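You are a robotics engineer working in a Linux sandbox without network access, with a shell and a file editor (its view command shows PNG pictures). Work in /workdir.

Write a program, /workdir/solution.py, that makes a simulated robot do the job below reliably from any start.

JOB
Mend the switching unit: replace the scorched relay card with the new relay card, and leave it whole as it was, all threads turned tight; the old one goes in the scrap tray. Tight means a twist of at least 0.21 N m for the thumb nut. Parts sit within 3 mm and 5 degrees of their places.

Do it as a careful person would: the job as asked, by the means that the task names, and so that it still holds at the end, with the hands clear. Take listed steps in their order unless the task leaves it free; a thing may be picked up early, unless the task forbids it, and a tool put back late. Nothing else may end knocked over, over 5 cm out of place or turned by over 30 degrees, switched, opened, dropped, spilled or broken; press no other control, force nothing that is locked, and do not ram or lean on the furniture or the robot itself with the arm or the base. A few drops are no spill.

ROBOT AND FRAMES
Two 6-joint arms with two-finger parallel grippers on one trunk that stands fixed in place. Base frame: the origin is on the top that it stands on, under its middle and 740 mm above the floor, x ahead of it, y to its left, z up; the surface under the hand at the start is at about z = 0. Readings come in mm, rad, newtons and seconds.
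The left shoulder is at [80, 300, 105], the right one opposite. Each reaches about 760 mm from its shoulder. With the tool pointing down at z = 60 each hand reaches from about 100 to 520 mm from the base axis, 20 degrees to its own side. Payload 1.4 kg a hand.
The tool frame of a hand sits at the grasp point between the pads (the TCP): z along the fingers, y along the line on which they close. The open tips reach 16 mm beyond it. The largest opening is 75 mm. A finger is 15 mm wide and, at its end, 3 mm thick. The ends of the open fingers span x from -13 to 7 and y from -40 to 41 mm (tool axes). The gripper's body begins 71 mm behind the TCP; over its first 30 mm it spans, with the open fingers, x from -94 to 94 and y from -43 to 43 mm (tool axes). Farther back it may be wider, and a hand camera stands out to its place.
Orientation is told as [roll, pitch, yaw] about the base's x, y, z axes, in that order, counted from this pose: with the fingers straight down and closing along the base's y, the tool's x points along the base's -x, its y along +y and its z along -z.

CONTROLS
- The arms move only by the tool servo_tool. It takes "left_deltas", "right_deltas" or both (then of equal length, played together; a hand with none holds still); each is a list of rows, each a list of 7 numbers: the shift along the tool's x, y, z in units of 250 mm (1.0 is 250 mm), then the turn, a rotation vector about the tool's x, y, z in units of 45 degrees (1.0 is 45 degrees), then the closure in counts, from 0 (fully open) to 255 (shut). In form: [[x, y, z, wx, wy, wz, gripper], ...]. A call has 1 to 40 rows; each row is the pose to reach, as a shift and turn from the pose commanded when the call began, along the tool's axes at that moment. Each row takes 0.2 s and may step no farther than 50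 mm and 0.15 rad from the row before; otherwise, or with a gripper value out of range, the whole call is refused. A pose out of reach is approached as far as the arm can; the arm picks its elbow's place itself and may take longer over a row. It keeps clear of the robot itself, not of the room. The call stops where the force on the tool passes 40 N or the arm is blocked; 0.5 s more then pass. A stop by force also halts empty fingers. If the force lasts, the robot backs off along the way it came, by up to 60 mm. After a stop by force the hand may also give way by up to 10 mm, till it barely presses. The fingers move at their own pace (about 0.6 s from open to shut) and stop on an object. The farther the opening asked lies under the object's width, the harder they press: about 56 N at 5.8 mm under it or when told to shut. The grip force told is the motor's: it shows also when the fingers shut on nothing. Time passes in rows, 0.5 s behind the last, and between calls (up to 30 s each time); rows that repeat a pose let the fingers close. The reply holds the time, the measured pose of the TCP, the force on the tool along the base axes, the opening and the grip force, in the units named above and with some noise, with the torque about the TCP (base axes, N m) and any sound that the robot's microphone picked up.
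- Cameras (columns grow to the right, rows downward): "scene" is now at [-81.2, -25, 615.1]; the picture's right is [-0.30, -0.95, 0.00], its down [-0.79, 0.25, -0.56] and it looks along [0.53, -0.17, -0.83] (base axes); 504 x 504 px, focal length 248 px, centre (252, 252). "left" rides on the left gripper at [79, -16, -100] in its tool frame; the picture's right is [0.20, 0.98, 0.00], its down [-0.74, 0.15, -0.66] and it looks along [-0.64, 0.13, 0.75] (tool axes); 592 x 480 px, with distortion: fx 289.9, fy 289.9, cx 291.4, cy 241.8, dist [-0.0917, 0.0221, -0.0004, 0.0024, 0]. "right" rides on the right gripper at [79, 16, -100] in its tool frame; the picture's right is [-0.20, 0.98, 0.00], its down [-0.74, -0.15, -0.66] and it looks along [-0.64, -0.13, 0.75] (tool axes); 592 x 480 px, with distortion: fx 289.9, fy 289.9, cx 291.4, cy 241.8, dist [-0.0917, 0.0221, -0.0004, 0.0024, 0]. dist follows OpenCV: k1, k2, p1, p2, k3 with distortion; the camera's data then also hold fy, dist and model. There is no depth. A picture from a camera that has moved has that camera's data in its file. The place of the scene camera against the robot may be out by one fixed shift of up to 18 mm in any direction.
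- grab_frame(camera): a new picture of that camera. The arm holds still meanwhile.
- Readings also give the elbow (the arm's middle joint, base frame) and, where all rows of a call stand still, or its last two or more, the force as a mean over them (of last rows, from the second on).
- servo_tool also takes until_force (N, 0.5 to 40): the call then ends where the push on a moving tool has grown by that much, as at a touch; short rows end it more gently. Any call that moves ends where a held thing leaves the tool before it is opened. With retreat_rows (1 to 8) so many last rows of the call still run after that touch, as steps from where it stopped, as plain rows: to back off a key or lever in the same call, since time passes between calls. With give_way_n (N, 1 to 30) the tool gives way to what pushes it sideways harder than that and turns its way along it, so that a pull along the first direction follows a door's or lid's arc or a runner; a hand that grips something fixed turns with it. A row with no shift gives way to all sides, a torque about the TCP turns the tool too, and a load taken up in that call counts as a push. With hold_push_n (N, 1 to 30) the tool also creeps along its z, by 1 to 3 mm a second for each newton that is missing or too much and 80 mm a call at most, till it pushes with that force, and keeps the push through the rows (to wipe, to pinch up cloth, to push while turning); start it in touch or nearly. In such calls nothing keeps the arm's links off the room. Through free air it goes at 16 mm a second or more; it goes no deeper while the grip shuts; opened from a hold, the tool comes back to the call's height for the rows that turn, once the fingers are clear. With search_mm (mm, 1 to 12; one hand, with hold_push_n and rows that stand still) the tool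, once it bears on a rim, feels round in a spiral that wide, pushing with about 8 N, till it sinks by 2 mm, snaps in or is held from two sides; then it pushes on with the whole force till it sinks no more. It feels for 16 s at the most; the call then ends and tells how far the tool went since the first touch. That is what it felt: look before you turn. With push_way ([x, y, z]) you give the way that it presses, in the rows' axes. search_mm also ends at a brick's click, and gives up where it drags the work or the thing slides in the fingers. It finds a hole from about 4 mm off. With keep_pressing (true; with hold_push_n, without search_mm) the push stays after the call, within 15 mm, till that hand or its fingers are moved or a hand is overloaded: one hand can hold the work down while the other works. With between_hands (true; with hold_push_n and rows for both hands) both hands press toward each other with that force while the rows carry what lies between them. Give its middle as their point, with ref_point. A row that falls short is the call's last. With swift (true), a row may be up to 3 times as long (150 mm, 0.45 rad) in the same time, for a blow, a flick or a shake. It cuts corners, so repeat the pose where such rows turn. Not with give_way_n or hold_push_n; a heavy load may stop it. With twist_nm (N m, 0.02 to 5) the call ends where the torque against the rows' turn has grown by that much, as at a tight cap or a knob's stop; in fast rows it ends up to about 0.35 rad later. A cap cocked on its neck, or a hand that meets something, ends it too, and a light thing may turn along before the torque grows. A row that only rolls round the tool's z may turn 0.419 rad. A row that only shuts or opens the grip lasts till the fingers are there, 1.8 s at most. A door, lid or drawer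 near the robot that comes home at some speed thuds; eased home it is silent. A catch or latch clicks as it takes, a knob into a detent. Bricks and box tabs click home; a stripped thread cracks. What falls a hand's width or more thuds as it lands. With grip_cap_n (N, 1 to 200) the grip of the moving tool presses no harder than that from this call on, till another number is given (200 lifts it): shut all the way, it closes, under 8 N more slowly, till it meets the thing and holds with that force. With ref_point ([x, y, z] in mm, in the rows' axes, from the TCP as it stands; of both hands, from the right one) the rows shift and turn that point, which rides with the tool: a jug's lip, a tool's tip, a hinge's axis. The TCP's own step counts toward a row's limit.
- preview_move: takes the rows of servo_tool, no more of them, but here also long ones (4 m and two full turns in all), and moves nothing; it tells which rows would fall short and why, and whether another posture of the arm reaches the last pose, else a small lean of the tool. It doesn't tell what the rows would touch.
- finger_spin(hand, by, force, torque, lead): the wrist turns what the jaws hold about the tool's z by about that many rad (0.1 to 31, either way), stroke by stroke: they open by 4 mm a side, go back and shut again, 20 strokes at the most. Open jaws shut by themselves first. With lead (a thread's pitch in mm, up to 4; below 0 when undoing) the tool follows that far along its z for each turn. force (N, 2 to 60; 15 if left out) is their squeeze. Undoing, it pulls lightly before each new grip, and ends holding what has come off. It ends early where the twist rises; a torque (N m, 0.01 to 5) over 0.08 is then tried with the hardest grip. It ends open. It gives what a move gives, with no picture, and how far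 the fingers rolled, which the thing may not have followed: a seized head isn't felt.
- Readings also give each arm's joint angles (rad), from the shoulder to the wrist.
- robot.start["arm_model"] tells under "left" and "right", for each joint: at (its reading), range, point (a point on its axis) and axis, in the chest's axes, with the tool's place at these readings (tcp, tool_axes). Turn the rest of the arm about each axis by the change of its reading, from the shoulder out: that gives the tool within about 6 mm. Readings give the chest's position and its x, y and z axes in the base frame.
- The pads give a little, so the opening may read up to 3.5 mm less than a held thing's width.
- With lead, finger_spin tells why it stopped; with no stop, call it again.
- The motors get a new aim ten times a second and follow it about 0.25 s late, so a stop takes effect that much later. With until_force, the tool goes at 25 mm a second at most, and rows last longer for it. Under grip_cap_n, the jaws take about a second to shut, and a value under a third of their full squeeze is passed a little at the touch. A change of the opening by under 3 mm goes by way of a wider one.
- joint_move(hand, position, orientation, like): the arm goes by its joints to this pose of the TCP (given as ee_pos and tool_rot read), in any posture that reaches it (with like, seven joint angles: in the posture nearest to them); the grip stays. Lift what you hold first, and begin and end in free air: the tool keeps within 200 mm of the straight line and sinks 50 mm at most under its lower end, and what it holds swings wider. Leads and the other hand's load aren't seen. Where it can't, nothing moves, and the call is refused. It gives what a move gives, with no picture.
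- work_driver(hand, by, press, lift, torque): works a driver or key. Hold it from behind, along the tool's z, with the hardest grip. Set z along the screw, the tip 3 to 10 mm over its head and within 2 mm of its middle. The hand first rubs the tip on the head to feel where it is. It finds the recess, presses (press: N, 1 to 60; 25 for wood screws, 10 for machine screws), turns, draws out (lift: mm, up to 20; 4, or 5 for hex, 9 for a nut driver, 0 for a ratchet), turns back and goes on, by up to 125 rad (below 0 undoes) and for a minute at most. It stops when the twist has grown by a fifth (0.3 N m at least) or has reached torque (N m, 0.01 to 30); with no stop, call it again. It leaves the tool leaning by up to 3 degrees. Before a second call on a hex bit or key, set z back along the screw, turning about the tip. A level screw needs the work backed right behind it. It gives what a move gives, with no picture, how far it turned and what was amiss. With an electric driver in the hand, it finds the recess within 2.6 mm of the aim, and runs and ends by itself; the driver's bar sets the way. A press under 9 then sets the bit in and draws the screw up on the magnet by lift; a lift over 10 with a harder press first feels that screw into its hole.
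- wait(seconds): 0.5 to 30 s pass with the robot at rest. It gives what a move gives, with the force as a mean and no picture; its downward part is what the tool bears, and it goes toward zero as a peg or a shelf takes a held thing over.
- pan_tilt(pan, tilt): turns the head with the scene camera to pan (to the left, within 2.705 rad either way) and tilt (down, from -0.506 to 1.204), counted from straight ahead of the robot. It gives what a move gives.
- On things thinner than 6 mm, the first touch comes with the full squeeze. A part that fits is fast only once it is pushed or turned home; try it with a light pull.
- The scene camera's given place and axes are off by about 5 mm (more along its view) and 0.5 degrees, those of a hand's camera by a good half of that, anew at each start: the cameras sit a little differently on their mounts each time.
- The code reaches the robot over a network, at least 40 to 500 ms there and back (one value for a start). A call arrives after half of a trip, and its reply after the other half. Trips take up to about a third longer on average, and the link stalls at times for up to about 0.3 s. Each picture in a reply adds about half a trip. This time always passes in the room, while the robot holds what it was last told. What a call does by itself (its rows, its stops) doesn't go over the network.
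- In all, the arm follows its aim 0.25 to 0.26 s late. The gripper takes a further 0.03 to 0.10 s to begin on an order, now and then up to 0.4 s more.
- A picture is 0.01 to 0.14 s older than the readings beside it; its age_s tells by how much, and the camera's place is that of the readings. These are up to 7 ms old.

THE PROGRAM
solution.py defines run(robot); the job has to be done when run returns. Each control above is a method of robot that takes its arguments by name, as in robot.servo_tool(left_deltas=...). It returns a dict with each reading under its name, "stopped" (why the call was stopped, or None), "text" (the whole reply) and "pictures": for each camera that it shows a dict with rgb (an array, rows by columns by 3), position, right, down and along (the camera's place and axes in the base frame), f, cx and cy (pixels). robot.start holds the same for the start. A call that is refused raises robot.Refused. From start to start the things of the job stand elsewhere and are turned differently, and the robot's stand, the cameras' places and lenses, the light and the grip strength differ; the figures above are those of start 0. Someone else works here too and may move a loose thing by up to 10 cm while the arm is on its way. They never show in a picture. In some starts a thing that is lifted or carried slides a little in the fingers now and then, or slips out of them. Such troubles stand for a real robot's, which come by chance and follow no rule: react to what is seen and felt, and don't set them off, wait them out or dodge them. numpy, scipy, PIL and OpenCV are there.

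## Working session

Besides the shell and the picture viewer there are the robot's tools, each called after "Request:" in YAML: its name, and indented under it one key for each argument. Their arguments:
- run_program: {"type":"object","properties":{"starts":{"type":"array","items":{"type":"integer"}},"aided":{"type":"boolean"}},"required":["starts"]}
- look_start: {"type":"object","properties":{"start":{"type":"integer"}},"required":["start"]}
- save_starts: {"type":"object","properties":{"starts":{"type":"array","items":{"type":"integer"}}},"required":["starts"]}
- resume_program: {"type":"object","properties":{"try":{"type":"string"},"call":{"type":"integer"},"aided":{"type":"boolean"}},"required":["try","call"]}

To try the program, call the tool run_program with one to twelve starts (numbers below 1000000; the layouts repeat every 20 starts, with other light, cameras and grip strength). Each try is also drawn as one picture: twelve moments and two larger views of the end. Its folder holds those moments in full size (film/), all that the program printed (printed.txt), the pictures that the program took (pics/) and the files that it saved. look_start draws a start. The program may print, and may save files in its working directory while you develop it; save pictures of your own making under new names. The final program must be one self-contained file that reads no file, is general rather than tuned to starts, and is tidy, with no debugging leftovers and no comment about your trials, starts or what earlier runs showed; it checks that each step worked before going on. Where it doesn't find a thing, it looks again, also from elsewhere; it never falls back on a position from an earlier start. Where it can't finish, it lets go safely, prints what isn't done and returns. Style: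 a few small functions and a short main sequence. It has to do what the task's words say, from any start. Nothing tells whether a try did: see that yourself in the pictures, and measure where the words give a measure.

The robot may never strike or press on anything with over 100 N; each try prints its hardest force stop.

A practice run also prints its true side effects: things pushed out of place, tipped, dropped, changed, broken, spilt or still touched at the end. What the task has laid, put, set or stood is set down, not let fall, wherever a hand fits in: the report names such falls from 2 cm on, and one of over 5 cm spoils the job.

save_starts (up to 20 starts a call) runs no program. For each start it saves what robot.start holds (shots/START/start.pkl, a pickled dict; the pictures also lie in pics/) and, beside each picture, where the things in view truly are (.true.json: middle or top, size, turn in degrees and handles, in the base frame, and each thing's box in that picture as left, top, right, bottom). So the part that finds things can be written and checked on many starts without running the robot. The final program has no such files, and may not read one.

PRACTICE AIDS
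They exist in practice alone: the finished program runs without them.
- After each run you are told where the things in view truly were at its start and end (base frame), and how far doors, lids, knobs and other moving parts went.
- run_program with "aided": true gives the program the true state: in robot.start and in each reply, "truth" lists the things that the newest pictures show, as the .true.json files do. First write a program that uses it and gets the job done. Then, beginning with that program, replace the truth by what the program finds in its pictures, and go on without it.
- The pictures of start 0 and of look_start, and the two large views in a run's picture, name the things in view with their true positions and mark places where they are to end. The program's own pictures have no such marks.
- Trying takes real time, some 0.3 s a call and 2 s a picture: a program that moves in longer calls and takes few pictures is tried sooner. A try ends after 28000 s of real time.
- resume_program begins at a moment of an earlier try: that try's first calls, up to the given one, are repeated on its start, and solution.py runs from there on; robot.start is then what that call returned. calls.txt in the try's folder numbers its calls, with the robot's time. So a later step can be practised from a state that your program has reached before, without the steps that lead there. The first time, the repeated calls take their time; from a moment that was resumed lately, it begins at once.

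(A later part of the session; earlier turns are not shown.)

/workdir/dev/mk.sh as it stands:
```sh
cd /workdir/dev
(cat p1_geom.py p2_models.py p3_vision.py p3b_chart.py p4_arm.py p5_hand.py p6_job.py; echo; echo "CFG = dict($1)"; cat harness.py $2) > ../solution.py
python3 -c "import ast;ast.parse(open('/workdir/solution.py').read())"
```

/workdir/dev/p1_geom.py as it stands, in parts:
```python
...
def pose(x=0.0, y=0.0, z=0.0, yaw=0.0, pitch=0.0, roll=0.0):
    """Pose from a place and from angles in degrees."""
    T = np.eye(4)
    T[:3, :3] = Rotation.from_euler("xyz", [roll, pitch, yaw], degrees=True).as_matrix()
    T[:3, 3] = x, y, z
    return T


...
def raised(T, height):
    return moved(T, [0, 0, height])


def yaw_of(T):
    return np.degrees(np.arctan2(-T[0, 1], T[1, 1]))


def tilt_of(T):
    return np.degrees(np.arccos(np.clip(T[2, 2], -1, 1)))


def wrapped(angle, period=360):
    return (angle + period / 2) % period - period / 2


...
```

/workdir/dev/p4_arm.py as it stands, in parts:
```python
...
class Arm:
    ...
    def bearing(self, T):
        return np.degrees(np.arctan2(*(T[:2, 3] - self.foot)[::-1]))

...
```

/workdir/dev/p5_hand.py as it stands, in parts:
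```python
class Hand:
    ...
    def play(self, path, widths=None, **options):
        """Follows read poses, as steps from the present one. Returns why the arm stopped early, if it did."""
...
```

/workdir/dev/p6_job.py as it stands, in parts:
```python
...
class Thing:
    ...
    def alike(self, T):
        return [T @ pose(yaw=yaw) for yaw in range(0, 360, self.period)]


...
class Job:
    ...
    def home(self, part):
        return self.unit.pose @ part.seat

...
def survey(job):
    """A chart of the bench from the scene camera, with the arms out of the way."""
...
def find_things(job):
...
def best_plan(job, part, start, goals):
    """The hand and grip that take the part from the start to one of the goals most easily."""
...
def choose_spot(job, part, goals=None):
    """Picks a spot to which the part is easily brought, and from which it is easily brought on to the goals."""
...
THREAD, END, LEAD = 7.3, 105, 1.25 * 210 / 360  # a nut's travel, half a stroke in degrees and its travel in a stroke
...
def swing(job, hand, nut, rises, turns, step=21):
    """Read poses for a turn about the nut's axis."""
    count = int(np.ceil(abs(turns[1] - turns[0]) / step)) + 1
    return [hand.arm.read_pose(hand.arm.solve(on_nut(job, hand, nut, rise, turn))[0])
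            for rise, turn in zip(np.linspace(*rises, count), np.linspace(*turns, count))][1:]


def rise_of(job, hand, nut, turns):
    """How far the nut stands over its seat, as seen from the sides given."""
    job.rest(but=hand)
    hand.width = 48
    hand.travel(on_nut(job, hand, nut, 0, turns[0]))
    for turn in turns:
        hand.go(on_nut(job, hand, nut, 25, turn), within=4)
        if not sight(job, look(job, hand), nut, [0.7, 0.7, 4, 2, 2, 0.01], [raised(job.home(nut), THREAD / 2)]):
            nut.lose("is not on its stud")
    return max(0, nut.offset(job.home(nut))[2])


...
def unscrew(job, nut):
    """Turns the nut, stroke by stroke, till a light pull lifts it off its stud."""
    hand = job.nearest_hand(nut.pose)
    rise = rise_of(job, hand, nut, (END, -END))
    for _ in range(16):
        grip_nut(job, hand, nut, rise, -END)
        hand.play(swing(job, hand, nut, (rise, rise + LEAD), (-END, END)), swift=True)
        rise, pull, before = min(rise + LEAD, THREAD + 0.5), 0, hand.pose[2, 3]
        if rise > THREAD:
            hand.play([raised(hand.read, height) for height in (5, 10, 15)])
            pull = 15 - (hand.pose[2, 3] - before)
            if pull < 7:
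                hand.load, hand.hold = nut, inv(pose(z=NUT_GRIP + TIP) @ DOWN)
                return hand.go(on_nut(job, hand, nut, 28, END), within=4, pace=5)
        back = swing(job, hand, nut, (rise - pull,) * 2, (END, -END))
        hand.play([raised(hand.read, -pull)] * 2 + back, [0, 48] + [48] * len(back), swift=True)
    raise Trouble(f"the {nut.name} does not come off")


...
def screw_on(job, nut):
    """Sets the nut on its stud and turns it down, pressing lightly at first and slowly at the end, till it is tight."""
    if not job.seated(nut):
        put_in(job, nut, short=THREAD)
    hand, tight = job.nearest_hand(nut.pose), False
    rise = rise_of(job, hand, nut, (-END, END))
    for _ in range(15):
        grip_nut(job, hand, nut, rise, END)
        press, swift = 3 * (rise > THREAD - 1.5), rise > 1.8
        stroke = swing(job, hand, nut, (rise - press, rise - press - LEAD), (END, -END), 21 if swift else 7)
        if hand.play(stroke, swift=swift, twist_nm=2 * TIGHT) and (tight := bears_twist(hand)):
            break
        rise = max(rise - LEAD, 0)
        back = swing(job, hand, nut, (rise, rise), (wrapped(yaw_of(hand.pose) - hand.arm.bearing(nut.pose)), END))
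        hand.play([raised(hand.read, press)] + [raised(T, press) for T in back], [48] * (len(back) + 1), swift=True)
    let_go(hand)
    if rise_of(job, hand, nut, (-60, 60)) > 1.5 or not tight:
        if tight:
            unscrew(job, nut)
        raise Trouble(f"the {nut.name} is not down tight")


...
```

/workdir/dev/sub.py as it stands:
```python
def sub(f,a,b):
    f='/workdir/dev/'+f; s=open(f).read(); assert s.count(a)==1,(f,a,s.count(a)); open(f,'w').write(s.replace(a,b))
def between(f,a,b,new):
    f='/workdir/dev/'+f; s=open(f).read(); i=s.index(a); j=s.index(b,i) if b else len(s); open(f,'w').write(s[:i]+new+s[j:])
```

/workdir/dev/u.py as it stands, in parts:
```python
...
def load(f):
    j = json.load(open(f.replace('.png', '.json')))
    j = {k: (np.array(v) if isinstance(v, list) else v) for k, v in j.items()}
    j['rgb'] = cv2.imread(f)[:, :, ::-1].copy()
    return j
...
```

```bash
cd /workdir/dev; python3 - <<'E'
from sub import *
sub('p6_job.py','''        back = swing(job, hand, nut, (rise - pull,) * 2, (END, -END))
        hand.play([raised(hand.read, -pull)] * 2 + back, [0, 48] + [48] * len(back), swift=True)
''','''        swing_back(job, hand, nut, rise, pull, -END)
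''')
sub('p6_job.py','''        back = swing(job, hand, nut, (rise, rise), (wrapped(yaw_of(hand.pose) - hand.arm.bearing(nut.pose)), END))
        hand.play([raised(hand.read, press)] + [raised(T, press) for T in back], [48] * (len(back) + 1), swift=True)
''','''        swing_back(job, hand, nut, rise, -press, END)
''')
sub('p6_job.py','''def rise_of(''','''def swing_back(job, hand, nut, rise, pull, turn):
    """Eases off the pull along the stud, opens the fingers and turns back for the next stroke."""
    back = swing(job, hand, nut, (rise - pull,) * 2, (wrapped(yaw_of(hand.pose) - hand.arm.bearing(nut.pose)), turn))
    hand.play([raised(hand.read, -pull)] * 2 + back, [0, 48] + [48] * len(back), swift=True)


def rise_of(''')
E
cat > t13.py <<'E'
from lib2 import *
class R:
    def __init__(s,st): s.start=st
    def pan_tilt(s,**k): pass
    def grab_frame(s,camera): return s.start
def charts(job,thing): yield survey(job)
for s in map(int,sys.argv[1].split(',')):
    t0=time.time(); job=Job(R(pickle.load(open(f'/workdir/shots/{s}/start.pkl','rb'))))
    for h in job.hands: h.resting=True
    try: find_things(job)
    except Trouble as t: print(s,t); continue
    out=''
    for p in (*job.nuts,job.guard,*job.plugs):
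        choose_spot(job,p); c,h,g,w,e=best_plan(job,p,p.pose,p.alike(p.spot)); out+=' | %d,%d,%d c%d %s%d'%(*p.spot[:2,3],round(yaw_of(p.spot)),c,h.side[0],round(180-tilt_of(g))); p.pose=e
    for p,G in ((job.old_card,job.tray.alike(raised(job.tray.pose,4))),(job.new_card,[job.home(job.new_card)]),(job.new_card,[job.home(job.new_card)@pose(yaw=180)])):
        c,h,g,w,e=best_plan(job,p,p.pose,G); out+=' | c%d %s%d w%d'%(c,h.side[0],round(180-tilt_of(g)),w)
        if p is job.old_card: p.pose=e
    out+=' ||'; job.new_card.pose=job.home(job.new_card)
    for p in (*job.plugs,job.guard,*job.nuts):
        out+=' %d'%best_plan(job,p,p.pose,p.alike(job.home(p)) if p.round else [job.home(p)]).cost; p.pose=job.home(p)
    print(s,out,'%.0fs'%(time.time()-t0),flush=True)
E
python3 t13.py 0,1,2,3,4,5,6,7,8,9 > o0 2>&1 & python3 t13.py 10,11,12,13,14,15,16,17,18,19 >o1 2>&1; wait; cat o0 o1
```

```text
0  | 138,108,0 c5 l0 | 378,-192,0 c4 r0 | 138,-60,0 c5 r0 | 198,84,0 c5 l14 | 366,-132,0 c2 r0 | c4 r0 w28 | c8 l14 w28 | c17 l14 w53 || 5 2 5 5 4 23s
1  | 150,108,0 c4 l0 | 150,-60,0 c2 r0 | 234,36,0 c2 l0 | 162,36,0 c2 l0 | 342,-168,0 c5 r14 | c13 r14 w28 | c6 l14 w28 | c33 l0 w28 || 2 5 2 4 2 18s
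2  | 234,216,0 c6 l0 | 162,-48,0 c2 r0 | 234,48,0 c2 l0 | 162,108,0 c4 l0 | 162,24,0 c6 l14 | c11 r14 w28 | c4 l0 w28 | c113 l14 w28 || 4 6 2 6 2 17s
3  | 246,144,-1 c2 l0 | 246,-24,-1 c2 r0 | 174,60,-1 c3 l0 | 246,84,-1 c2 l0 | 138,-108,-1 c9 l14 | c12 r14 w28 | c16 l14 w53 | c5 l0 w28 || 2 9 3 2 2 18s
Traceback (most recent call last):
  File "/workdir/dev/t13.py", line 10, in <module>
    try: find_things(job)
         ~~~~~~~~~~~^^^^^
  File "/workdir/dev/p6_job.py", line 180, in find_things
    find(job, thing)
    ~~~~^^^^^^^^^^^^
  File "/workdir/dev/p6_job.py", line 165, in find
    if not locate(job, thing, charts(job, thing), shape):
           ~~~~~~^^^^^^^^^^^^^^^^^^^^^^^^^^^^^^^^^^^^^^^
  File "/workdir/dev/p6_job.py", line 157, in locate
    for chart in sources:
                 ^^^^^^^
  File "/workdir/dev/p6_job.py", line 142, in charts
    hand.pass_through(hand.aloft(hand.pose), stand)
    ~~~~~~~~~~~~~~~~~^^^^^^^^^^^^^^^^^^^^^^^^^^^^^^
  File "/workdir/dev/p5_hand.py", line 82, in pass_through
    if self.move(*targets, pace=pace) or norm(gap(self.pose, targets[-1])[:3]) > 25:
       ~~~~~~~~~^^^^^^^^^^^^^^^^^^^^^
  File "/workdir/dev/p5_hand.py", line 74, in move
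    return self.play([T for q0, q1 in zip(postures, postures[1:]) for T in self.line(q0, q1, pace)], **options)
           ~~~~~~~~~^^^^^^^^^^^^^^^^^^^^^^^^^^^^^^^^^^^^^^^^^^^^^^^^^^^^^^^^^^^^^^^^^^^^^^^^^^^^^^^^^^^^^^^^^^^
  File "/workdir/dev/p5_hand.py", line 57, in play
    self.reply = self.robot.servo_tool(**{f"{self.side}_deltas": deltas}, **options)
                 ^^^^^^^^^^^^^^^^^^^^^
AttributeError: 'R' object has no attribute 'servo_tool'
10  | 222,228,0 c8 l0 | 150,-36,0 c2 r0 | 222,60,0 c2 l0 | 150,108,0 c4 l0 | 150,36,0 c5 l14 | c10 r14 w28 | c11 l0 w53 | c4 l0 w28 || 4 5 2 8 2 17s
11  | 138,-48,0 c4 l0 | 138,-108,0 c7 r0 | 318,300,60 c9 l14 | 138,36,0 c4 r0 | 126,-180,30 c12 r0 | c5 r0 w28 | c8 r14 w28 | c9 l14 w28 || 4 12 9 2 7 29s
12  | 222,132,0 c2 l0 | 150,-132,0 c6 r0 | 222,-36,0 c2 r0 | 150,24,0 c5 l14 | 150,-72,0 c2 r0 | c13 r14 w28 | c8 l14 w28 | c74 l0 w53 || 5 2 2 2 6 17s
13  | 234,168,0 c4 l0 | 234,-168,0 c4 r0 | 222,0,0 c2 l0 | 150,48,0 c2 l0 | 150,-48,0 c2 r0 | c6 r14 w28 | c9 l14 w28 | c48 l0 w53 || 2 2 2 4 4 17s
14  | 102,120,0 c9 l0 | 186,-96,0 c2 r0 | 186,72,0 c3 l0 | 186,240,0 c12 l0 | 126,-84,-30 c8 r14 | c12 r14 w28 | c3 l0 w28 | c12 l0 w53 || 12 8 3 9 2 24s
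15  | 234,228,0 c7 l0 | 138,-36,0 c3 r0 | 222,60,0 c2 l0 | 150,108,0 c4 l0 | 150,36,0 c5 l14 | c13 l26 w28 | c11 l0 w53 | c4 l0 w28 || 4 5 2 7 3 15s
16  | 234,192,0 c5 l0 | 234,-144,0 c2 r0 | 222,24,0 c2 l0 | 150,72,0 c2 l0 | 150,-36,0 c5 r14 | c7 r14 w28 | c5 l14 w28 | c11 l14 w28 || 2 5 2 5 2 18s
17  | 222,120,0 c2 l0 | 138,-96,0 c4 r0 | 210,-48,0 c2 r0 | 138,12,0 c7 l14 | 174,-216,0 c11 r0 | c3 r0 w28 | c6 l14 w28 | c12 l14 w28 || 7 11 2 2 4 22s
18  | 174,108,0 c3 l0 | 174,-228,0 c12 r0 | 162,-60,0 c4 r0 | 102,96,0 c11 r14 | 90,-108,0 c14 l14 | c3 r0 w28 | c7 l14 w28 | c16 l14 w53 || 11 14 4 3 12 32s
19  | 174,120,0 c4 l0 | 102,-96,0 c8 r0 | 174,-48,0 c2 r0 | 102,96,0 c11 r14 | 222,-240,0 c8 r0 | c2 r0 w28 | c16 l14 w53 | c8 l14 w28 || 11 8 2 4 8 24s
```

```bash
cd /workdir/dev; ls; cat mk.sh; wc -l p*.py harness.py; cat p1_geom.py p2_models.py
```

```text
base.py
e1.py
e2.py
e3.py
e4.py
e5.py
e6.py
harness.py
lib.py
lib2.py
mk.sh
mkx.sh
models.py
models_old.py
mont.py
o0
o1
old_p6.txt
p1_geom.py
p2_models.py
p3_vision.py
p3b_chart.py
p4_arm.py
p5_hand.py
p6_job.py
par.json
par_old.json
show.py
start_model.py
sub.py
t1.py
t10.out
t10.py
t11.py
t12.py
t13.py
t14.py
t15.py
t16.py
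t17.py
t18.py
t19.py
t2.py
t20.py
t21.py
t3.py
t4.py
t5.py
t6.py
t7.py
t8.py
t9.py
tr.sh
u.py
u3.pkl
v1.py
v2.py
v3.py
x_hand.py
cd /workdir/dev
(cat p1_geom.py p2_models.py p3_vision.py p3b_chart.py p4_arm.py p5_hand.py p6_job.py; echo; echo "CFG = dict($1)"; cat harness.py $2) > ../solution.py
python3 -c "import ast;ast.parse(open('/workdir/solution.py').read())"
  146 p1_geom.py
   85 p2_models.py
  150 p3_vision.py
   66 p3b_chart.py
   88 p4_arm.py
  114 p5_hand.py
  570 p6_job.py
   85 harness.py
 1304 total
"""Mends the switching unit: opens it, swaps the scorched relay card for the new one and closes it again.

The arms' readings are too coarse for this work, so each hand is guided by its own camera: shape models of
the unit and of its parts are fitted to the edges in the picture. Lengths are in mm, poses are 4 x 4 matrices.
"""
from collections import namedtuple

import cv2
import numpy as np
from scipy import ndimage
from scipy.optimize import least_squares
from scipy.spatial import ConvexHull
from scipy.spatial.transform import Rotation


# ---------------------------------------------------------------- poses

def pose(x=0.0, y=0.0, z=0.0, yaw=0.0, pitch=0.0, roll=0.0):
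    """Pose from a place and from angles in degrees."""
    T = np.eye(4)
    T[:3, :3] = Rotation.from_euler("xyz", [roll, pitch, yaw], degrees=True).as_matrix()
    T[:3, 3] = x, y, z
    return T


def twist(step):
    """Pose from a shift and a rotation vector in degrees."""
    T = np.eye(4)
    T[:3, :3] = cv2.Rodrigues(np.radians(step[3:6]))[0]
    T[:3, 3] = step[:3]
    return T


def untwist(T):
    return np.r_[T[:3, 3], Rotation.from_matrix(T[:3, :3]).as_rotvec(degrees=True)]


def inv(T):
    return np.linalg.inv(T)


def carry(T, points):
    return np.asarray(points, float) @ T[:3, :3].T + T[:3, 3]


def gap(A, B):
    """Shift and turn, along the outer axes, that lead from pose A to pose B."""
    return np.r_[B[:3, 3] - A[:3, 3], untwist(B @ inv(A))[3:]]


def moved(T, step):
    """The pose shifted and turned about its own origin, along the outer axes."""
    out = twist(np.r_[step, np.zeros(6 - len(step))])
    out[:3, :3] = out[:3, :3] @ T[:3, :3]
    out[:3, 3] += T[:3, 3]
    return out


def raised(T, height):
    return moved(T, [0, 0, height])


def yaw_of(T):
    return np.degrees(np.arctan2(-T[0, 1], T[1, 1]))


def tilt_of(T):
    return np.degrees(np.arccos(np.clip(T[2, 2], -1, 1)))


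def wrapped(angle, period=360):
    return (angle + period / 2) % period - period / 2


def axes_change(frame, T):
    """Turns a small step along the axes of frame into the same step along those of T."""
    return np.array([untwist(inv(T) @ frame @ twist(step) @ inv(frame) @ T) for step in 0.01 * np.eye(6)]).T / 0.01


def norm(vector):
    return np.linalg.norm(vector, axis=-1)


def first(entry):
    return entry[0]


# ---------------------------------------------------------------- shapes

def box(xs, ys, zs):
    return np.array([(x, y, z) for x in xs for y in ys for z in zs], float)


def bevelled(xs, ys, zs, bevel):
    spans = np.array([xs, ys, zs], float)
    return np.vstack([box(*spans + np.outer(1 - full, [bevel, -bevel])) for full in np.eye(3)])


def disc(x, y, radius, zs, sides=24):
    angles = np.arange(sides) * 2 * np.pi / sides
    return np.array([(x + radius * np.cos(a), y + radius * np.sin(a), z) for a in angles for z in zs])


class Shape:
    """Convex pieces, each given as (corners, colour, weight of its outline), with points along their edges."""

    def __init__(self, pieces, spacing=2.0, clear=False):
        self.clear = clear
        self.colours = np.array([colour for _, colour, _ in pieces], float)
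        self.corners = np.vstack([corners for corners, _, _ in pieces])
        planes, marks = [], []
        for index, (corners, _, weight) in enumerate(pieces):
            hull = ConvexHull(corners)
            planes.append(np.unique(hull.equations.round(6), axis=0))
            for i, j in [(i, j) for i, near in enumerate(hull.neighbors) for j in near if i < j and weight]:
                first, second = hull.equations[[i, j], :3]
                if first @ second < 0.9999:
                    a, b = corners[np.intersect1d(hull.simplices[i], hull.simplices[j])]
                    count = max(1, round(norm(b - a) / spacing))
                    marks += [np.r_[a + (b - a) * (k + 0.5) / count, (b - a) / norm(b - a), first, second, index, weight]
                              for k in range(count)]
        self.planes = np.vstack(planes).astype(np.float32)
        self.starts = np.cumsum([0] + [len(p) for p in planes[:-1]])
        self.marks = np.array(marks).reshape(-1, 14)

    def outline(self, eye):
        """Points, directions, piece numbers and weights along the pieces' outlines as seen from eye."""
        m = self.marks
        sight = m[:, :3] - eye
        m = m[(np.sum(sight * m[:, 6:9], 1) < 0) != (np.sum(sight * m[:, 9:12], 1) < 0)]
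        return m[:, :3], m[:, 3:6], m[:, 12].astype(int), m[:, 13]

    def cast(self, eye, rays):
        """Depth and number of the first piece that each ray meets."""
        slope = rays.astype(np.float32) @ self.planes[:, :3].T + np.float32(1e-9)
        depth = -(self.planes[:, :3] @ eye + self.planes[:, 3]).astype(np.float32) / slope
        enter = np.maximum.reduceat(np.where(slope < 0, depth, 0), self.starts, axis=1)
        leave = np.minimum.reduceat(np.where(slope > 0, depth, np.inf), self.starts, axis=1)
        enter[enter >= leave] = np.inf
        return enter.min(1), enter.argmin(1)

    def clearance(self, points):
        """About how far the nearest of the points stays from the shape."""
        return np.maximum.reduceat(points @ self.planes[:, :3].T + self.planes[:, 3], self.starts, axis=1).min()


BENCH, BLACK, WHITE, STEEL, GLASS = (120, 155, 120), (42, 42, 50), (210, 205, 200), (150, 148, 140), (185, 188, 195)
RED, BRASS, GREEN, ORANGE = (200, 55, 45), (200, 170, 80), (45, 125, 70), (220, 150, 55)
SOOT, SHADE, FINGER = (45, 35, 30), (30, 35, 35), (62, 62, 60)
STUD_Y, STUD_TOP, TRAY_FLOOR, NUT_GRIP = 98, 85, 4, 4.2
TIP = 14.8  # the fingertips' reach beyond the TCP


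def placed(pieces, T):
    return [(carry(T, corners), colour, weight) for corners, colour, weight in pieces]


def unit_pieces():
    """The bare unit, long side along y: base, plate, pillars, studs, sockets and corner brackets."""
    pieces = [(box((-53.3, 53.3), (-123.3, 123.3), (0, 20.3)), STEEL, 0),
              (box((-52.3, 52.3), (-122.3, 122.3), (20.3, 23.8)), BLACK, 1)]
    for end in (-1, 1):
        pieces += [(disc(0, end * STUD_Y, 10, (23.8, 64)), STEEL, 0.7),
                   (disc(0, end * STUD_Y, 4, (64, STUD_TOP), 12), STEEL, 0.5),
                   (box((-12.3, 12.3), (end * 57.2, end * 71), (23.8, 43.1)), WHITE, 1)]
        for side in (-1, 1):
            pieces += [(box((side * 32.5, side * 28.1), (end * 36.2, end * 55.4), (23.8, 34.5)), WHITE, 1),
                       (box((side * 32.5, side * 14.1), (end * 51, end * 55.4), (23.8, 34.5)), WHITE, 1)]
    return pieces


def card_pieces(scorched=False):
    """A relay card: the board with its notch, three relays with their chips, and two sockets."""
    pieces = [(box(xs, ys, zs), colour, 1) for zs, colour in (((0, 5.9), SHADE), ((5.9, 7.3), GREEN))
              for xs, ys in (((-27.2, 20.2), (-50.1, 50.1)), ((20.2, 27.2), (-50.1, -30.2)), ((20.2, 27.2), (-18, 50.1)))]
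    for y in (-19.1, 0, 19.1):
        pieces += [(bevelled((-12, 16.1), (y - 7.45, y + 7.45), (7.3, 23.2), 0.85), SOOT if scorched and y >= 0 else ORANGE, 1),
                   (box((-22.9, -18), (y - 2.4, y + 3.2), (7.3, 8.2)), BLACK, 0 if scorched else 1)]
    for y in (-47, 33.2):
        pieces += [(box(xs, y + np.array(ys), (7.3, 13.4)), WHITE, 1) for xs, ys in
                   (((-12, 12), (0, 1.75)), ((-12, 12), (12.05, 13.8)), ((-12, -10.25), (0, 13.8)), ((10.25, 12), (0, 13.8)))]
    return pieces + [(disc(0, 8, 25, (7.3, 7.4)), SOOT, 0)] * scorched


def plug_pieces():
    body = [(bevelled((-11.75, 11.75), (-19.1, 19.1), (6.5, 26), 1.5), GREEN, 1)]
    tongues = [(box((-9, 9), (y - 3.5, y + 3.5), (0, 6.5)), GREEN, 0.5) for y in (-12, 12)]
    return body + tongues + [(disc(x, y, 2.05, (26, 26.1), 10), STEEL, 1) for x in (-6, 0, 6) for y in (-12, 12)]


def guard_pieces():
    return [(box((-28, 28), (-116, 116), (0, 8)), GLASS, 1)]


def nut_pieces():
    return [(disc(0, 0, 14.3, (4.3, 14), 36), RED, 1), (disc(0, 0, 10.8, (0, 4.3)), RED, 0.3),
            (disc(0, 0, 6, (14, 14.1)), BRASS, 1), (disc(0, 0, 4.2, (14.1, 14.2)), SOOT, 0.5)]


def tray_pieces():
    rim = [(58, 78), (53, 83), (-53, 83), (-58, 78), (-58, -78), (-53, -83), (53, -83), (58, -78)]
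    posts = [box((x - 2, x + 2), (y - 2, y + 2), (0, 30)) for x, y in rim]
    walls = [(np.vstack([posts[k - 1], posts[k]]), RED, 1) for k in range(len(rim))]
    return walls + [(np.vstack(posts).clip(max=(99, 99, TRAY_FLOOR)), RED, 0)]


def leaflet_pieces(height):
    """The leaflet, which leans back, and the room under it, up to this height."""
    return [(np.vstack([box((0.58 * z, 0.58 * height + 4), (-211, 211), (z,)) for z in (0, height)]), WHITE, 1)]


def finger_pieces(opening, sign):
    """The two fingers and the gripper's body in the tool's frame; the hands are mirror images."""
    pieces = []
    for side, root, thickness, slope in ((sign, -49.3, 23.1, 0.898), (-sign, -54.4, 25.4, 0.848)):
        levels = [(TIP, 6.03, 0.1, 2.89), (-10.7, 5.56, 0.66, 7.75), (root, 6.1, 3.6, thickness),
                  (-58, 6.1, 3.9, thickness), (-72, 6.1, 3.9, thickness)]
        rings = [box((front, -5.69 - slope * (TIP - z)), side * (opening / 2 + np.array([inner, outer])), (z,))
                 for z, front, inner, outer in levels]
        pieces += [(np.vstack(rings[k:k + 2]), FINGER, weight) for k, weight in enumerate((3, 1, 0.5, 0))]
    return pieces + [(box((-90, 8), (-62, 62), (-110, -64)), FINGER, 0)]


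def gripper_points(opening, sign):
    """Points all over the fingers, the gripper's body and the camera, in the tool's frame."""
    rings = np.array([corners.reshape(2, 4, 3) for corners, _, _ in finger_pieces(opening, sign)[:-1]])
    fingers = np.linspace(rings[:, 0], rings[:, 1], 4).reshape(-1, 3)
    body = box(np.linspace(-94, 10, 5), np.linspace(-62, 62, 5), (-68,))
    return np.vstack([fingers, body, box((45, 75, 105), sign * np.array([-15, 16, 45]), (-80,))])
```

```bash
cd /workdir/dev; cat p3_vision.py p3b_chart.py
```

```text
# ---------------------------------------------------------------- fitting shapes to pictures

OPPONENT = np.array([[0.25, 0.25, 0.25], [1, -1, 0], [0.4, 0.4, -0.8]], np.float32).T


class View:
    """One picture with its lens. Poses here are in the camera's frame."""

    def __init__(self, picture):
        self.rgb = np.asarray(picture["rgb"])
        self.tones = cv2.GaussianBlur(self.rgb.astype(np.float32), (0, 0), 0.6) @ OPPONENT
        self.K = np.array([[picture["f"], 0, picture["cx"]], [0, picture.get("fy", picture["f"]), picture["cy"]], [0, 0, 1]])
        self.dist = np.array(picture.get("dist", np.zeros(5)), float)
        self.told = pose(*picture["position"])
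        self.told[:3, :3] = Rotation.from_matrix(np.c_[picture["right"], picture["down"], picture["along"]]).as_matrix()
        self.place, self.foreground = self.told, []
        self.shows_unit = self.shows_load = False

    def pixels(self, points):
        k1, k2, p1, p2, k3 = self.dist
        x, y = np.clip(points[:, :2] / np.maximum(points[:, 2:], 1e-3), -9, 9).T
        r2 = x * x + y * y
        radial = 1 + r2 * (k1 + r2 * (k2 + r2 * k3))
        bent = np.c_[x * radial + 2 * p1 * x * y + p2 * (r2 + 2 * x * x), y * radial + p1 * (r2 + 2 * y * y) + 2 * p2 * x * y]
        return bent * np.diag(self.K)[:2] + self.K[:2, 2]

    def rays(self, pixels):
        flat = cv2.undistortPoints(np.array(pixels, float).reshape(-1, 1, 2), self.K, self.dist)[:, 0]
        return np.c_[flat, np.ones(len(flat))]

    def shows(self, pixels, margin=3):
        return np.all((pixels > margin) & (pixels < np.array(self.rgb.shape[1::-1]) - 1 - margin), axis=-1)

    def sample(self, pixels):
        pixels = pixels.astype(np.float32)
        return cv2.remap(self.tones, pixels[..., 0], pixels[..., 1], cv2.INTER_CUBIC, borderMode=cv2.BORDER_REPLICATE)

    def on_level(self, pixels, height):
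        """Where the pixels' rays meet a level plane, in the base frame."""
        rays = self.rays(pixels) @ self.place[:3, :3].T
        return self.place[:3, 3] + rays * (height - self.place[2, 3]) / np.minimum(rays[:, 2:], -1e-3)


def render(scene, rays):
    """Colour, shape number and piece number seen along each ray; scene lists (shape, pose)."""
    depth, colour = np.full(len(rays), 1e9), np.tile(np.array(BENCH, float), (len(rays), 1))
    owner, piece = np.full(len(rays), -1), np.full(len(rays), -1)
    for number, (shape, T) in sorted(enumerate(scene), key=lambda entry: entry[1][0].clear):
        reach, which = shape.cast(inv(T)[:3, 3], rays @ T[:3, :3])
        near = reach < depth
        colour[near] += (shape.colours[which[near]] - colour[near]) * (0.55 if shape.clear else 1)
        if number == 0 or not shape.clear:
            depth[near], owner[near], piece[near] = reach[near], number, which[near]
    return colour, owner, piece


def expected_edges(view, shape, T, others):
    """The outline points that should show as edges: points, pixels, normals, steps in tone and weights."""
    points, along, piece, weight = shape.outline(inv(T)[:3, 3])
    pixels = view.pixels(carry(T, points))
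    normal = (view.pixels(carry(T, points + 0.2 * along)) - pixels)[:, ::-1] * [1, -1]
    weight = weight * np.clip(norm(normal) / 0.3, 0, 1)
    normal /= norm(normal)[:, None] + 1e-9
    keep = np.flatnonzero(view.shows(pixels) & (weight > 0.02))
    step = np.zeros((len(points), 3))
    if len(keep):
        sides = [render([(shape, T)] + others, view.rays(pixels[keep] + way * normal[keep])) for way in (-1.5, 1.5)]
        own = [(owner == 0) & (which == piece[keep]) for _, owner, which in sides]
        step[keep] = (sides[1][0] - sides[0][0]) @ OPPONENT
        cover = np.min([s.cast(inv(P)[:3, 3], view.rays(pixels[keep]) @ P[:3, :3])[0]
                        for s, P in [(shape, T)] + others if s is shape or not s.clear], axis=0)
        keep = keep[(own[0] != own[1]) & (norm(step[keep]) > 15) & (cover > carry(T, points[keep])[:, 2] - 2)]
    return points[keep], pixels[keep], normal[keep], step[keep], weight[keep]


def edge_strength(view, pixels, normal, step, span):
    """For each point, how well the picture shows its step in tone at each whole pixel along its normal."""
    line = pixels[:, None] + np.arange(-span - 1, span + 2)[:, None] * normal[:, None]
    tones = np.mean([view.sample(line + k * (normal[:, ::-1] * [1, -1])[:, None]) for k in (-1, 0, 1)], axis=0)
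    change = tones[:, 2:] - tones[:, :-2]
    strength = np.maximum(np.sum(change * (step / norm(step)[:, None])[:, None], 2), 0)
    return strength * (strength / (norm(change) + 1e-3)) / (0.4 * norm(step)[:, None] + 8)


def best_guess(strength, slopes, weight, offset):
    """The change of pose, in units of its spread, that lays most of the points on edges."""
    random, span = np.random.default_rng(0), strength.shape[1] // 2
    rows = random.permutation(len(weight))[:250]
    strength, slopes, weight = np.minimum(strength[rows], 0.6), slopes[rows], weight[rows] / weight[rows].sum()
    best = np.zeros((1, slopes.shape[1]))
    for scatter in (1.0, 0.45, 0.25, 0.12, 0.06):
        blur = max(0.7, scatter * span / 10)
        table = ndimage.gaussian_filter1d(ndimage.maximum_filter1d(strength, 1 + 2 * int(blur), axis=1), blur, axis=1)
        tries = np.vstack([best, best[np.arange(1500) % len(best)] + scatter * random.normal(size=(1500, best.shape[1]))])
        columns = np.clip(np.rint(tries @ slopes.T).astype(int) + span, 0, 2 * span)
        score = table[np.arange(len(rows)), columns] @ weight - 0.003 * np.sum((tries + offset) ** 2, 1)
        best = tries[np.argsort(-score)[:25]]
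    return best[0]


def nearest_edges(strength):
    """For each point the offset of the edge that lies nearest, and whether there is one."""
    span = strength.shape[1] // 2
    left, middle, right = strength[:, :-2], strength[:, 1:-1], strength[:, 2:]
    offsets = np.arange(1 - span, span) + 0.5 * (right - left) / np.maximum(2 * middle - left - right, 1e-6)
    merit = np.where((middle >= left) & (middle > right) & (middle > 0.15), middle / (1 + (offsets / 2.5) ** 2), 0)
    column = merit.argmax(1)
    found = merit.max(1) > 0
    return np.where(found, offsets[np.arange(len(column)), column], span), found


class Fit:
    """A shape's pose in a view. spread tells how far the guess may be off, along and about the shape's own axes."""
    POINTS_PER_EDGE = 9  # so many points share their error

    def __init__(self, view, shape, guess, spread, others=(), searches=2):
        spread = np.diag(np.array(spread, float)) if np.ndim(spread) == 1 else spread
        self.pose, self.quality, self.count, self.information = guess, 0.0, 0, np.zeros((6, 6))
        state = np.zeros(6)
        for turn in range(searches + 3):
            points, pixels, normal, step, weight = expected_edges(view, shape, self.pose, list(others))
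            if len(points) < 10:
                self.quality = 0.0
                return
            slopes = np.array([np.sum((view.pixels(carry(self.pose @ twist(d), points)) - pixels) * normal, 1)
                               for d in 0.01 * np.eye(6)]).T / 0.01
            if turn < searches:
                narrow = 0.4 ** turn
                span = int(np.clip(2.5 * narrow * np.median(norm(slopes @ spread)), 5, 60))
                strength = edge_strength(view, pixels, normal, step, span)
                state += narrow * best_guess(strength, narrow * slopes @ spread, weight, 0 * state)
            else:
                offsets, found = nearest_edges(edge_strength(view, pixels, normal, step, 5))
                state = self.settle(state, slopes, spread, offsets, weight, found)
                self.debug = points, pixels, normal, offsets, found, weight
            self.pose = guess @ twist(spread @ state)

    def settle(self, state, slopes, spread, offsets, weight, found):
        """Robust least squares on the edges' offsets."""
        change, J = np.zeros(6), slopes @ spread
        for scale in (2.0, 1.2, 0.8, 0.6, 0.6):
            trust = weight * found / (1 + ((offsets - J @ change) / scale) ** 2) / self.POINTS_PER_EDGE
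            change = np.linalg.solve(J.T * trust @ J + np.eye(6), J.T * trust @ offsets - state)
        good = found & (np.abs(offsets - J @ change) < 1.0)
        by_axis = (weight * good) @ slopes[:, :2] ** 2 / (weight @ slopes[:, :2] ** 2 + 1)
        self.quality, self.count = min(weight[good].sum() / weight.sum(), 2 * by_axis.min()), int(good.sum())
        self.information = slopes.T * trust @ slopes
        return state + change


class Chart:
    """The bench from above, as one view shows it."""
    CELL = 3
    GRID = np.stack(np.meshgrid(np.arange(0, 630, CELL), np.arange(-660, 660, CELL), [0], indexing="ij"), -1)[:, :, 0]

    def __init__(self, view):
        self.view = view
        self.rays = carry(inv(view.place), self.GRID)
        pixels = view.pixels(self.rays.reshape(-1, 3)).reshape(*self.GRID.shape[:2], 2)
        self.tones, self.in_view = view.sample(pixels), view.shows(pixels)
        self.middle = view.on_level([view.K[:2, 2] * (1, 0.5 if view.foreground else 1)], 0)[0, :2]

    def cells(self, points):
        return np.rint((points[..., :2] - self.GRID[0, 0, :2]) / self.CELL).astype(np.int32)

    def outline(self, shape, T):
        """The cells behind the shape's corners."""
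        eye, points = self.view.place[:3, 3], carry(T, shape.corners)
        return self.cells(eye + (points - eye) * eye[2] / np.maximum(eye[2] - points[:, 2:], 20))

    def hidden(self, scene):
        mask = np.zeros(self.GRID.shape[:2], np.uint8)
        for shape, T in scene:
            cv2.fillConvexPoly(mask, cv2.convexHull(self.outline(shape, T)[:, ::-1].copy()), 1)
        return mask > 0

    def bare(self):
        """The cells in which the bench's own green shows."""
        shade, hue = self.tones[..., 0], self.tones[..., 1:] / np.maximum(self.tones[..., :1], 1)
        green = (hue[..., 0] < -0.1) & (self.GRID[..., 0] < 400) & (np.abs(self.GRID[..., 1]) < 400)
        bare = (norm(hue - np.median(hue[green], axis=0)) < 0.15) & (shade > 0.55 * np.median(shade[green]))
        return np.pad(ndimage.median_filter(bare & self.in_view, 3)[1:-1, 1:-1], 1)

    def sides(self):
        """How far the bench reaches to the right and to the left."""
        across = self.GRID[0, ndimage.binary_opening(self.bare(), iterations=2).sum(0) > 15, 1]
        return across.min(), across.max()

    def likeness(self, shape, whole, T):
        """For each cell, how much it looks as if the shape, a telling part of the whole, stood there, turned as in T."""
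        outline, origin = self.outline(shape, T), self.cells(T[:3, 3])
        low, high = np.maximum(outline.min(0) - 4, 0), outline.max(0) + 5
        window = np.s_[low[0]:high[0], low[1]:high[1]]
        rays = self.rays[window]
        colour, owner, _ = render([(shape, inv(self.view.place) @ T)], rays.reshape(-1, 3))
        pattern = cv2.GaussianBlur(colour.reshape(rays.shape).astype(np.float32) @ OPPONENT, (0, 0), 1)
        own = owner.reshape(rays.shape[:2]) == 0
        mask = own | ndimage.binary_dilation(own, iterations=4) & ~self.hidden([(whole, T)])[window]
        padded = cv2.copyMakeBorder(self.tones, origin[0] - low[0], high[0] - origin[0],
                                    origin[1] - low[1], high[1] - origin[1], cv2.BORDER_REFLECT)
        score = cv2.matchTemplate(padded, pattern, cv2.TM_CCOEFF_NORMED, mask=mask.astype(np.uint8))
        return np.where(np.abs(score) <= 1, score, 0)[:self.GRID.shape[0], :self.GRID.shape[1]]

    def candidates(self, shape, whole, poses, allowed, count=3):
        """The likeliest places of the shape as (likeness, pose), best first."""
        scores = np.array([self.likeness(shape, whole, T) for T in poses])
        best, found = scores.max(0) * allowed, []
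        for _ in range(count):
            cell = np.unravel_index(best.argmax(), best.shape)
            T = poses[scores[:, cell[0], cell[1]].argmax()].copy()
            T[:2, 3] = self.GRID[cell][:2]
            found.append((best[cell], T))
            best[norm(self.GRID - self.GRID[cell]) < 25] = 0
        return found
```

```bash
cd /workdir/dev; cat p4_arm.py p5_hand.py
```

```text
# ---------------------------------------------------------------- arms

JOINTS = [0, 1, 3, 4, 5, 6]
DOWN = pose(pitch=180)


class Trouble(Exception):
    """A step that could not be done."""


class Arm:
    """An arm's kinematics, with a model, learnt from sightings, of how its true pose departs from its readings."""
    SPREAD = np.r_[[11, 11, 3, 1.5, 1.5, 1], np.tile([1.5, 1.5, 1.5, 0.5, 0.5, 0.5], 6), [1, 1, 1, 2, 2, 4]]
    NOISE = np.array([0.8, 0.8, 0.6, 0.3, 0.3, 0.2])

    def __init__(self, model, chest):
        self.at, self.point, self.axis, limits = (np.array(model[key], float)[JOINTS] for key in ("at", "point", "axis", "range"))
        self.low, self.high = limits[:, 0] + 0.04, limits[:, 1] - 0.04
        self.chest, self.tool = pose(*chest), pose(*model["tcp"])
        self.tool[:3, :3] = Rotation.from_matrix(np.transpose(model["tool_axes"])).as_matrix()
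        self.foot = carry(self.chest, self.point[0])[:2]
        self.normal, self.evidence = np.eye(len(self.SPREAD)), np.zeros(len(self.SPREAD))
        self.errors = np.zeros(len(self.SPREAD))
        self.last_seen, self.residue = np.zeros(6), np.zeros(6)

    def chain(self, q):
        """The pose that is read at these joint angles, and its slopes by each link's errors and by the joints."""
        T, frames = self.chest, []
        for point, axis, angle in zip(self.point, self.axis, q - self.at):
            turn = twist(np.r_[point, np.degrees(angle) * axis])
            frames.append((T[:3, :3], carry(T, point)))
            turn[:3, 3] -= turn[:3, :3] @ point
            T = T @ turn
        T = T @ self.tool
        links = np.zeros((7, 6, 6))
        for link, (R, origin) in zip(links, frames + [(T[:3, :3], T[:3, 3])]):
            x, y, z = np.radians(T[:3, 3] - origin)
            link[:3, :3] = link[3:, 3:] = R
            link[:3, 3:] = np.array([[0, z, -y], [-z, 0, x], [y, -x, 0]]) @ R
        return T, np.hstack([*links, np.einsum("jab,jb->aj", links[:6, :, 3:], self.axis)])

    def read_pose(self, q):
        return self.chain(q)[0]

    def departure(self, q, slopes):
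        """The step from the read pose to the true one. Near the last sighting, what the model left over counts too."""
        return slopes @ self.errors + self.residue * np.exp(-np.sum((q - self.last_seen) ** 2) / 0.5)

    def true_pose(self, q, read=None):
        T, slopes = self.chain(q)
        return moved(T if read is None else read, self.departure(q, slopes))

    def doubt(self, q):
        """Covariance of the true pose."""
        slopes = self.chain(q)[1] * self.SPREAD
        return slopes @ np.linalg.solve(self.normal, slopes.T) + np.diag(self.NOISE ** 2)

    def learn(self, q, read, seen, information):
        rows = self.chain(q)[1] * self.SPREAD
        weighted = rows.T @ inv(inv(information + 1e-6 * np.eye(6)) + np.diag(self.NOISE ** 2))
        self.normal += weighted @ rows
        self.evidence += weighted @ gap(read, seen)
        scaled = np.linalg.solve(self.normal, self.evidence)
        self.errors, self.last_seen, self.residue = scaled * self.SPREAD, q, gap(read, seen) - rows @ scaled

    def bearing(self, T):
        return np.degrees(np.arctan2(*(T[:2, 3] - self.foot)[::-1]))

    def solve(self, target, q=None):
        """Joint angles for a true pose, leaning the tool if need be, and by how much they miss (mm and degrees)."""
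        weights = np.array([1, 1, 1, 0.3, 0.3, 0.6])
        if q is None:
            bearing = self.bearing(target)
            q = np.radians([bearing * self.axis[0, 2], 17, 86, 75, 90, wrapped(yaw_of(target) - bearing) * self.axis[5, 2]])
        q = q.clip(self.low, self.high)
        for _ in range(40):
            T, slopes = self.chain(q)
            miss = gap(moved(T, self.departure(q, slopes)), target)
            J, free = slopes[:, -6:] * weights[:, None], np.ones(6, bool)
            for _ in range(3):
                step = np.radians(np.linalg.solve((J * free).T @ (J * free) + 1e-3 * np.eye(6), (J * free).T @ (miss * weights)))
                free &= ~((q <= self.low) & (step < 0) | (q >= self.high) & (step > 0))
            if np.abs(step).max() < 1e-4:
                break
            q = np.clip(q + step * min(1, 0.3 / np.abs(step).max()), self.low, self.high)
        return q, norm(miss)


class Hand:
    """One arm with its gripper and camera. Targets are true poses of the TCP."""
    ROW_UNITS = np.array([250, 250, 250, 45, 45, 45])
    TRAVEL_LEVEL = STUD_TOP + 19

    def __init__(self, robot, side):
        self.robot, self.side, self.sign = robot, side, 1 if side == "left" else -1
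        self.arm = Arm(robot.start["arm_model"][side], robot.start["chest position"])
        self.reply, self.width, self.resting = robot.start, 75, False
        self.load, self.hold, self.mishaps, self.heard = None, None, [], ""
        view = View(robot.start["pictures"][side])
        self.mount = inv(Fit(view, self.fingers(), inv(view.told) @ self.read, [3, 2, 3, 0.3, 0.3, 0.3]).pose)

    def reading(self, name):
        return np.array(self.reply[f"{self.side}_{name}"])

    def fingers(self):
        return Shape(finger_pieces(self.reading("opening"), self.sign))

    @property
    def q(self):
        return self.reading("joint angles")[JOINTS]

    @property
    def read(self):
        return pose(*self.reading("ee_pos"), *np.degrees(self.reading("tool_rot"))[::-1]) @ DOWN

    @property
    def pose(self):
        return self.arm.true_pose(self.q, self.read)

    def line(self, q0, q1, pace):
        """Read poses along a straight way between two postures, bent round the arm's own foot."""
        A, B = self.arm.true_pose(q0), self.arm.true_pose(q1)
        way = gap(A, B)
        nearest = min(230, norm(A[:2, 3] - self.arm.foot), norm(B[:2, 3] - self.arm.foot))
        count = int(max(norm(way[:3]) / pace, norm(way[3:]) / 6, np.abs(q1 - q0)[[0, 5]].sum() / 0.12)) + 1
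        for share in np.arange(1, count + 1) / count:
            q = q0 + share * (q1 - q0)
            T = self.arm.true_pose(q)
            T[:3, 3] = A[:3, 3] + share * way[:3]
            outward = T[:2, 3] - self.arm.foot
            T[:2, 3] = self.arm.foot + outward * max(1, nearest / norm(outward))
            yield self.arm.read_pose(self.arm.solve(T, q)[0])

    def play(self, path, widths=None, **options):
        """Follows read poses, as steps from the present one. Returns why the arm stopped early, if it did."""
        start, rows = self.read, []
        for A, B, width in zip([start] + path, path, widths or [self.width] * len(path)):
            way = gap(A, B)
            count = int(max(norm(way[:3]) / 48, norm(way[3:]) / 8.2) / (3 if options.get("swift") else 1)) + 1
            rows += [(moved(A, way * (k + 1) / count), width) for k in range(count)]
        self.resting, self.width = False, rows[-1][1]
        for first in range(0, len(rows), 40):
            batch = rows[first:first + 40]
            deltas = [[*untwist(inv(start) @ T) / self.ROW_UNITS, round(255 * (1 - width / 75))] for T, width in batch]
            self.reply = self.robot.servo_tool(**{f"{self.side}_deltas": deltas}, **options)
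            self.heard += str(self.reply.get("heard") or "")
            self.follow_load()
            if self.reply["stopped"]:
                break
            start = batch[-1][0]
        return self.reply["stopped"]

    def follow_load(self):
        if self.load:
            self.load.pose = self.pose @ self.hold
            if self.reading("opening") < 4:
                part, self.load = self.load, None
                part.lose("slipped out of the fingers")

    def move(self, *targets, pace=30, **options):
        postures = [self.q] + [self.arm.solve(T)[0] for T in targets]
        return self.play([T for q0, q1 in zip(postures, postures[1:]) for T in self.line(q0, q1, pace)], **options)

    def fail(self, what, where=None):
        """Ends the step, and keeps the pose in mind so that the next try takes another."""
        self.mishaps.append(self.pose if where is None else where)
        raise Trouble(f"the {self.side} hand {what}")

    def pass_through(self, *targets, pace=30):
        if self.move(*targets, pace=pace) or norm(gap(self.pose, targets[-1])[:3]) > 25:
            self.fail("was held up on its way", targets[-1])

    def go(self, target, within=0.8, pace=15):
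        """Moves through free air, and makes up for what the soft arm falls short by."""
        for _ in range(3):
            self.pass_through(target, pace=pace)
            if norm(gap(self.pose, target)) < within:
                break
        if norm(gap(self.pose, target)[:3]) > 9:
            self.fail("did not get to its place", target)

    def aloft(self, T):
        """The pose over T at which the fingers and their load pass over everything on the bench."""
        points = np.vstack([[0, 0, TIP]] + ([carry(self.hold, self.load.shape.corners)] if self.load else []))
        return raised(T, self.TRAVEL_LEVEL - carry(T, points)[:, 2].min())

    def travel(self, target):
        """Goes up, then across to the pose aloft of the target."""
        self.pass_through(max(self.pose, self.aloft(self.pose), key=lambda T: T[2, 3]), self.aloft(target))

    def jaws(self, width, **options):
        self.play([self.read], [min(width, 75)], **options)

    def rest(self, sides):
        """Takes the arm out of the other's way and out of the scene camera's sight, but keeps it over the bench."""
        if not self.resting:
            room = np.clip(self.arm.foot[1] + 170 * self.sign, sides[0] + 170, sides[1] - 170) - self.arm.foot[1]
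            place = pose(*self.arm.foot, 170, np.degrees(np.arcsin(room / 230))) @ pose(230) @ DOWN
            self.pass_through(self.aloft(self.pose), place)
            self.resting = True
```

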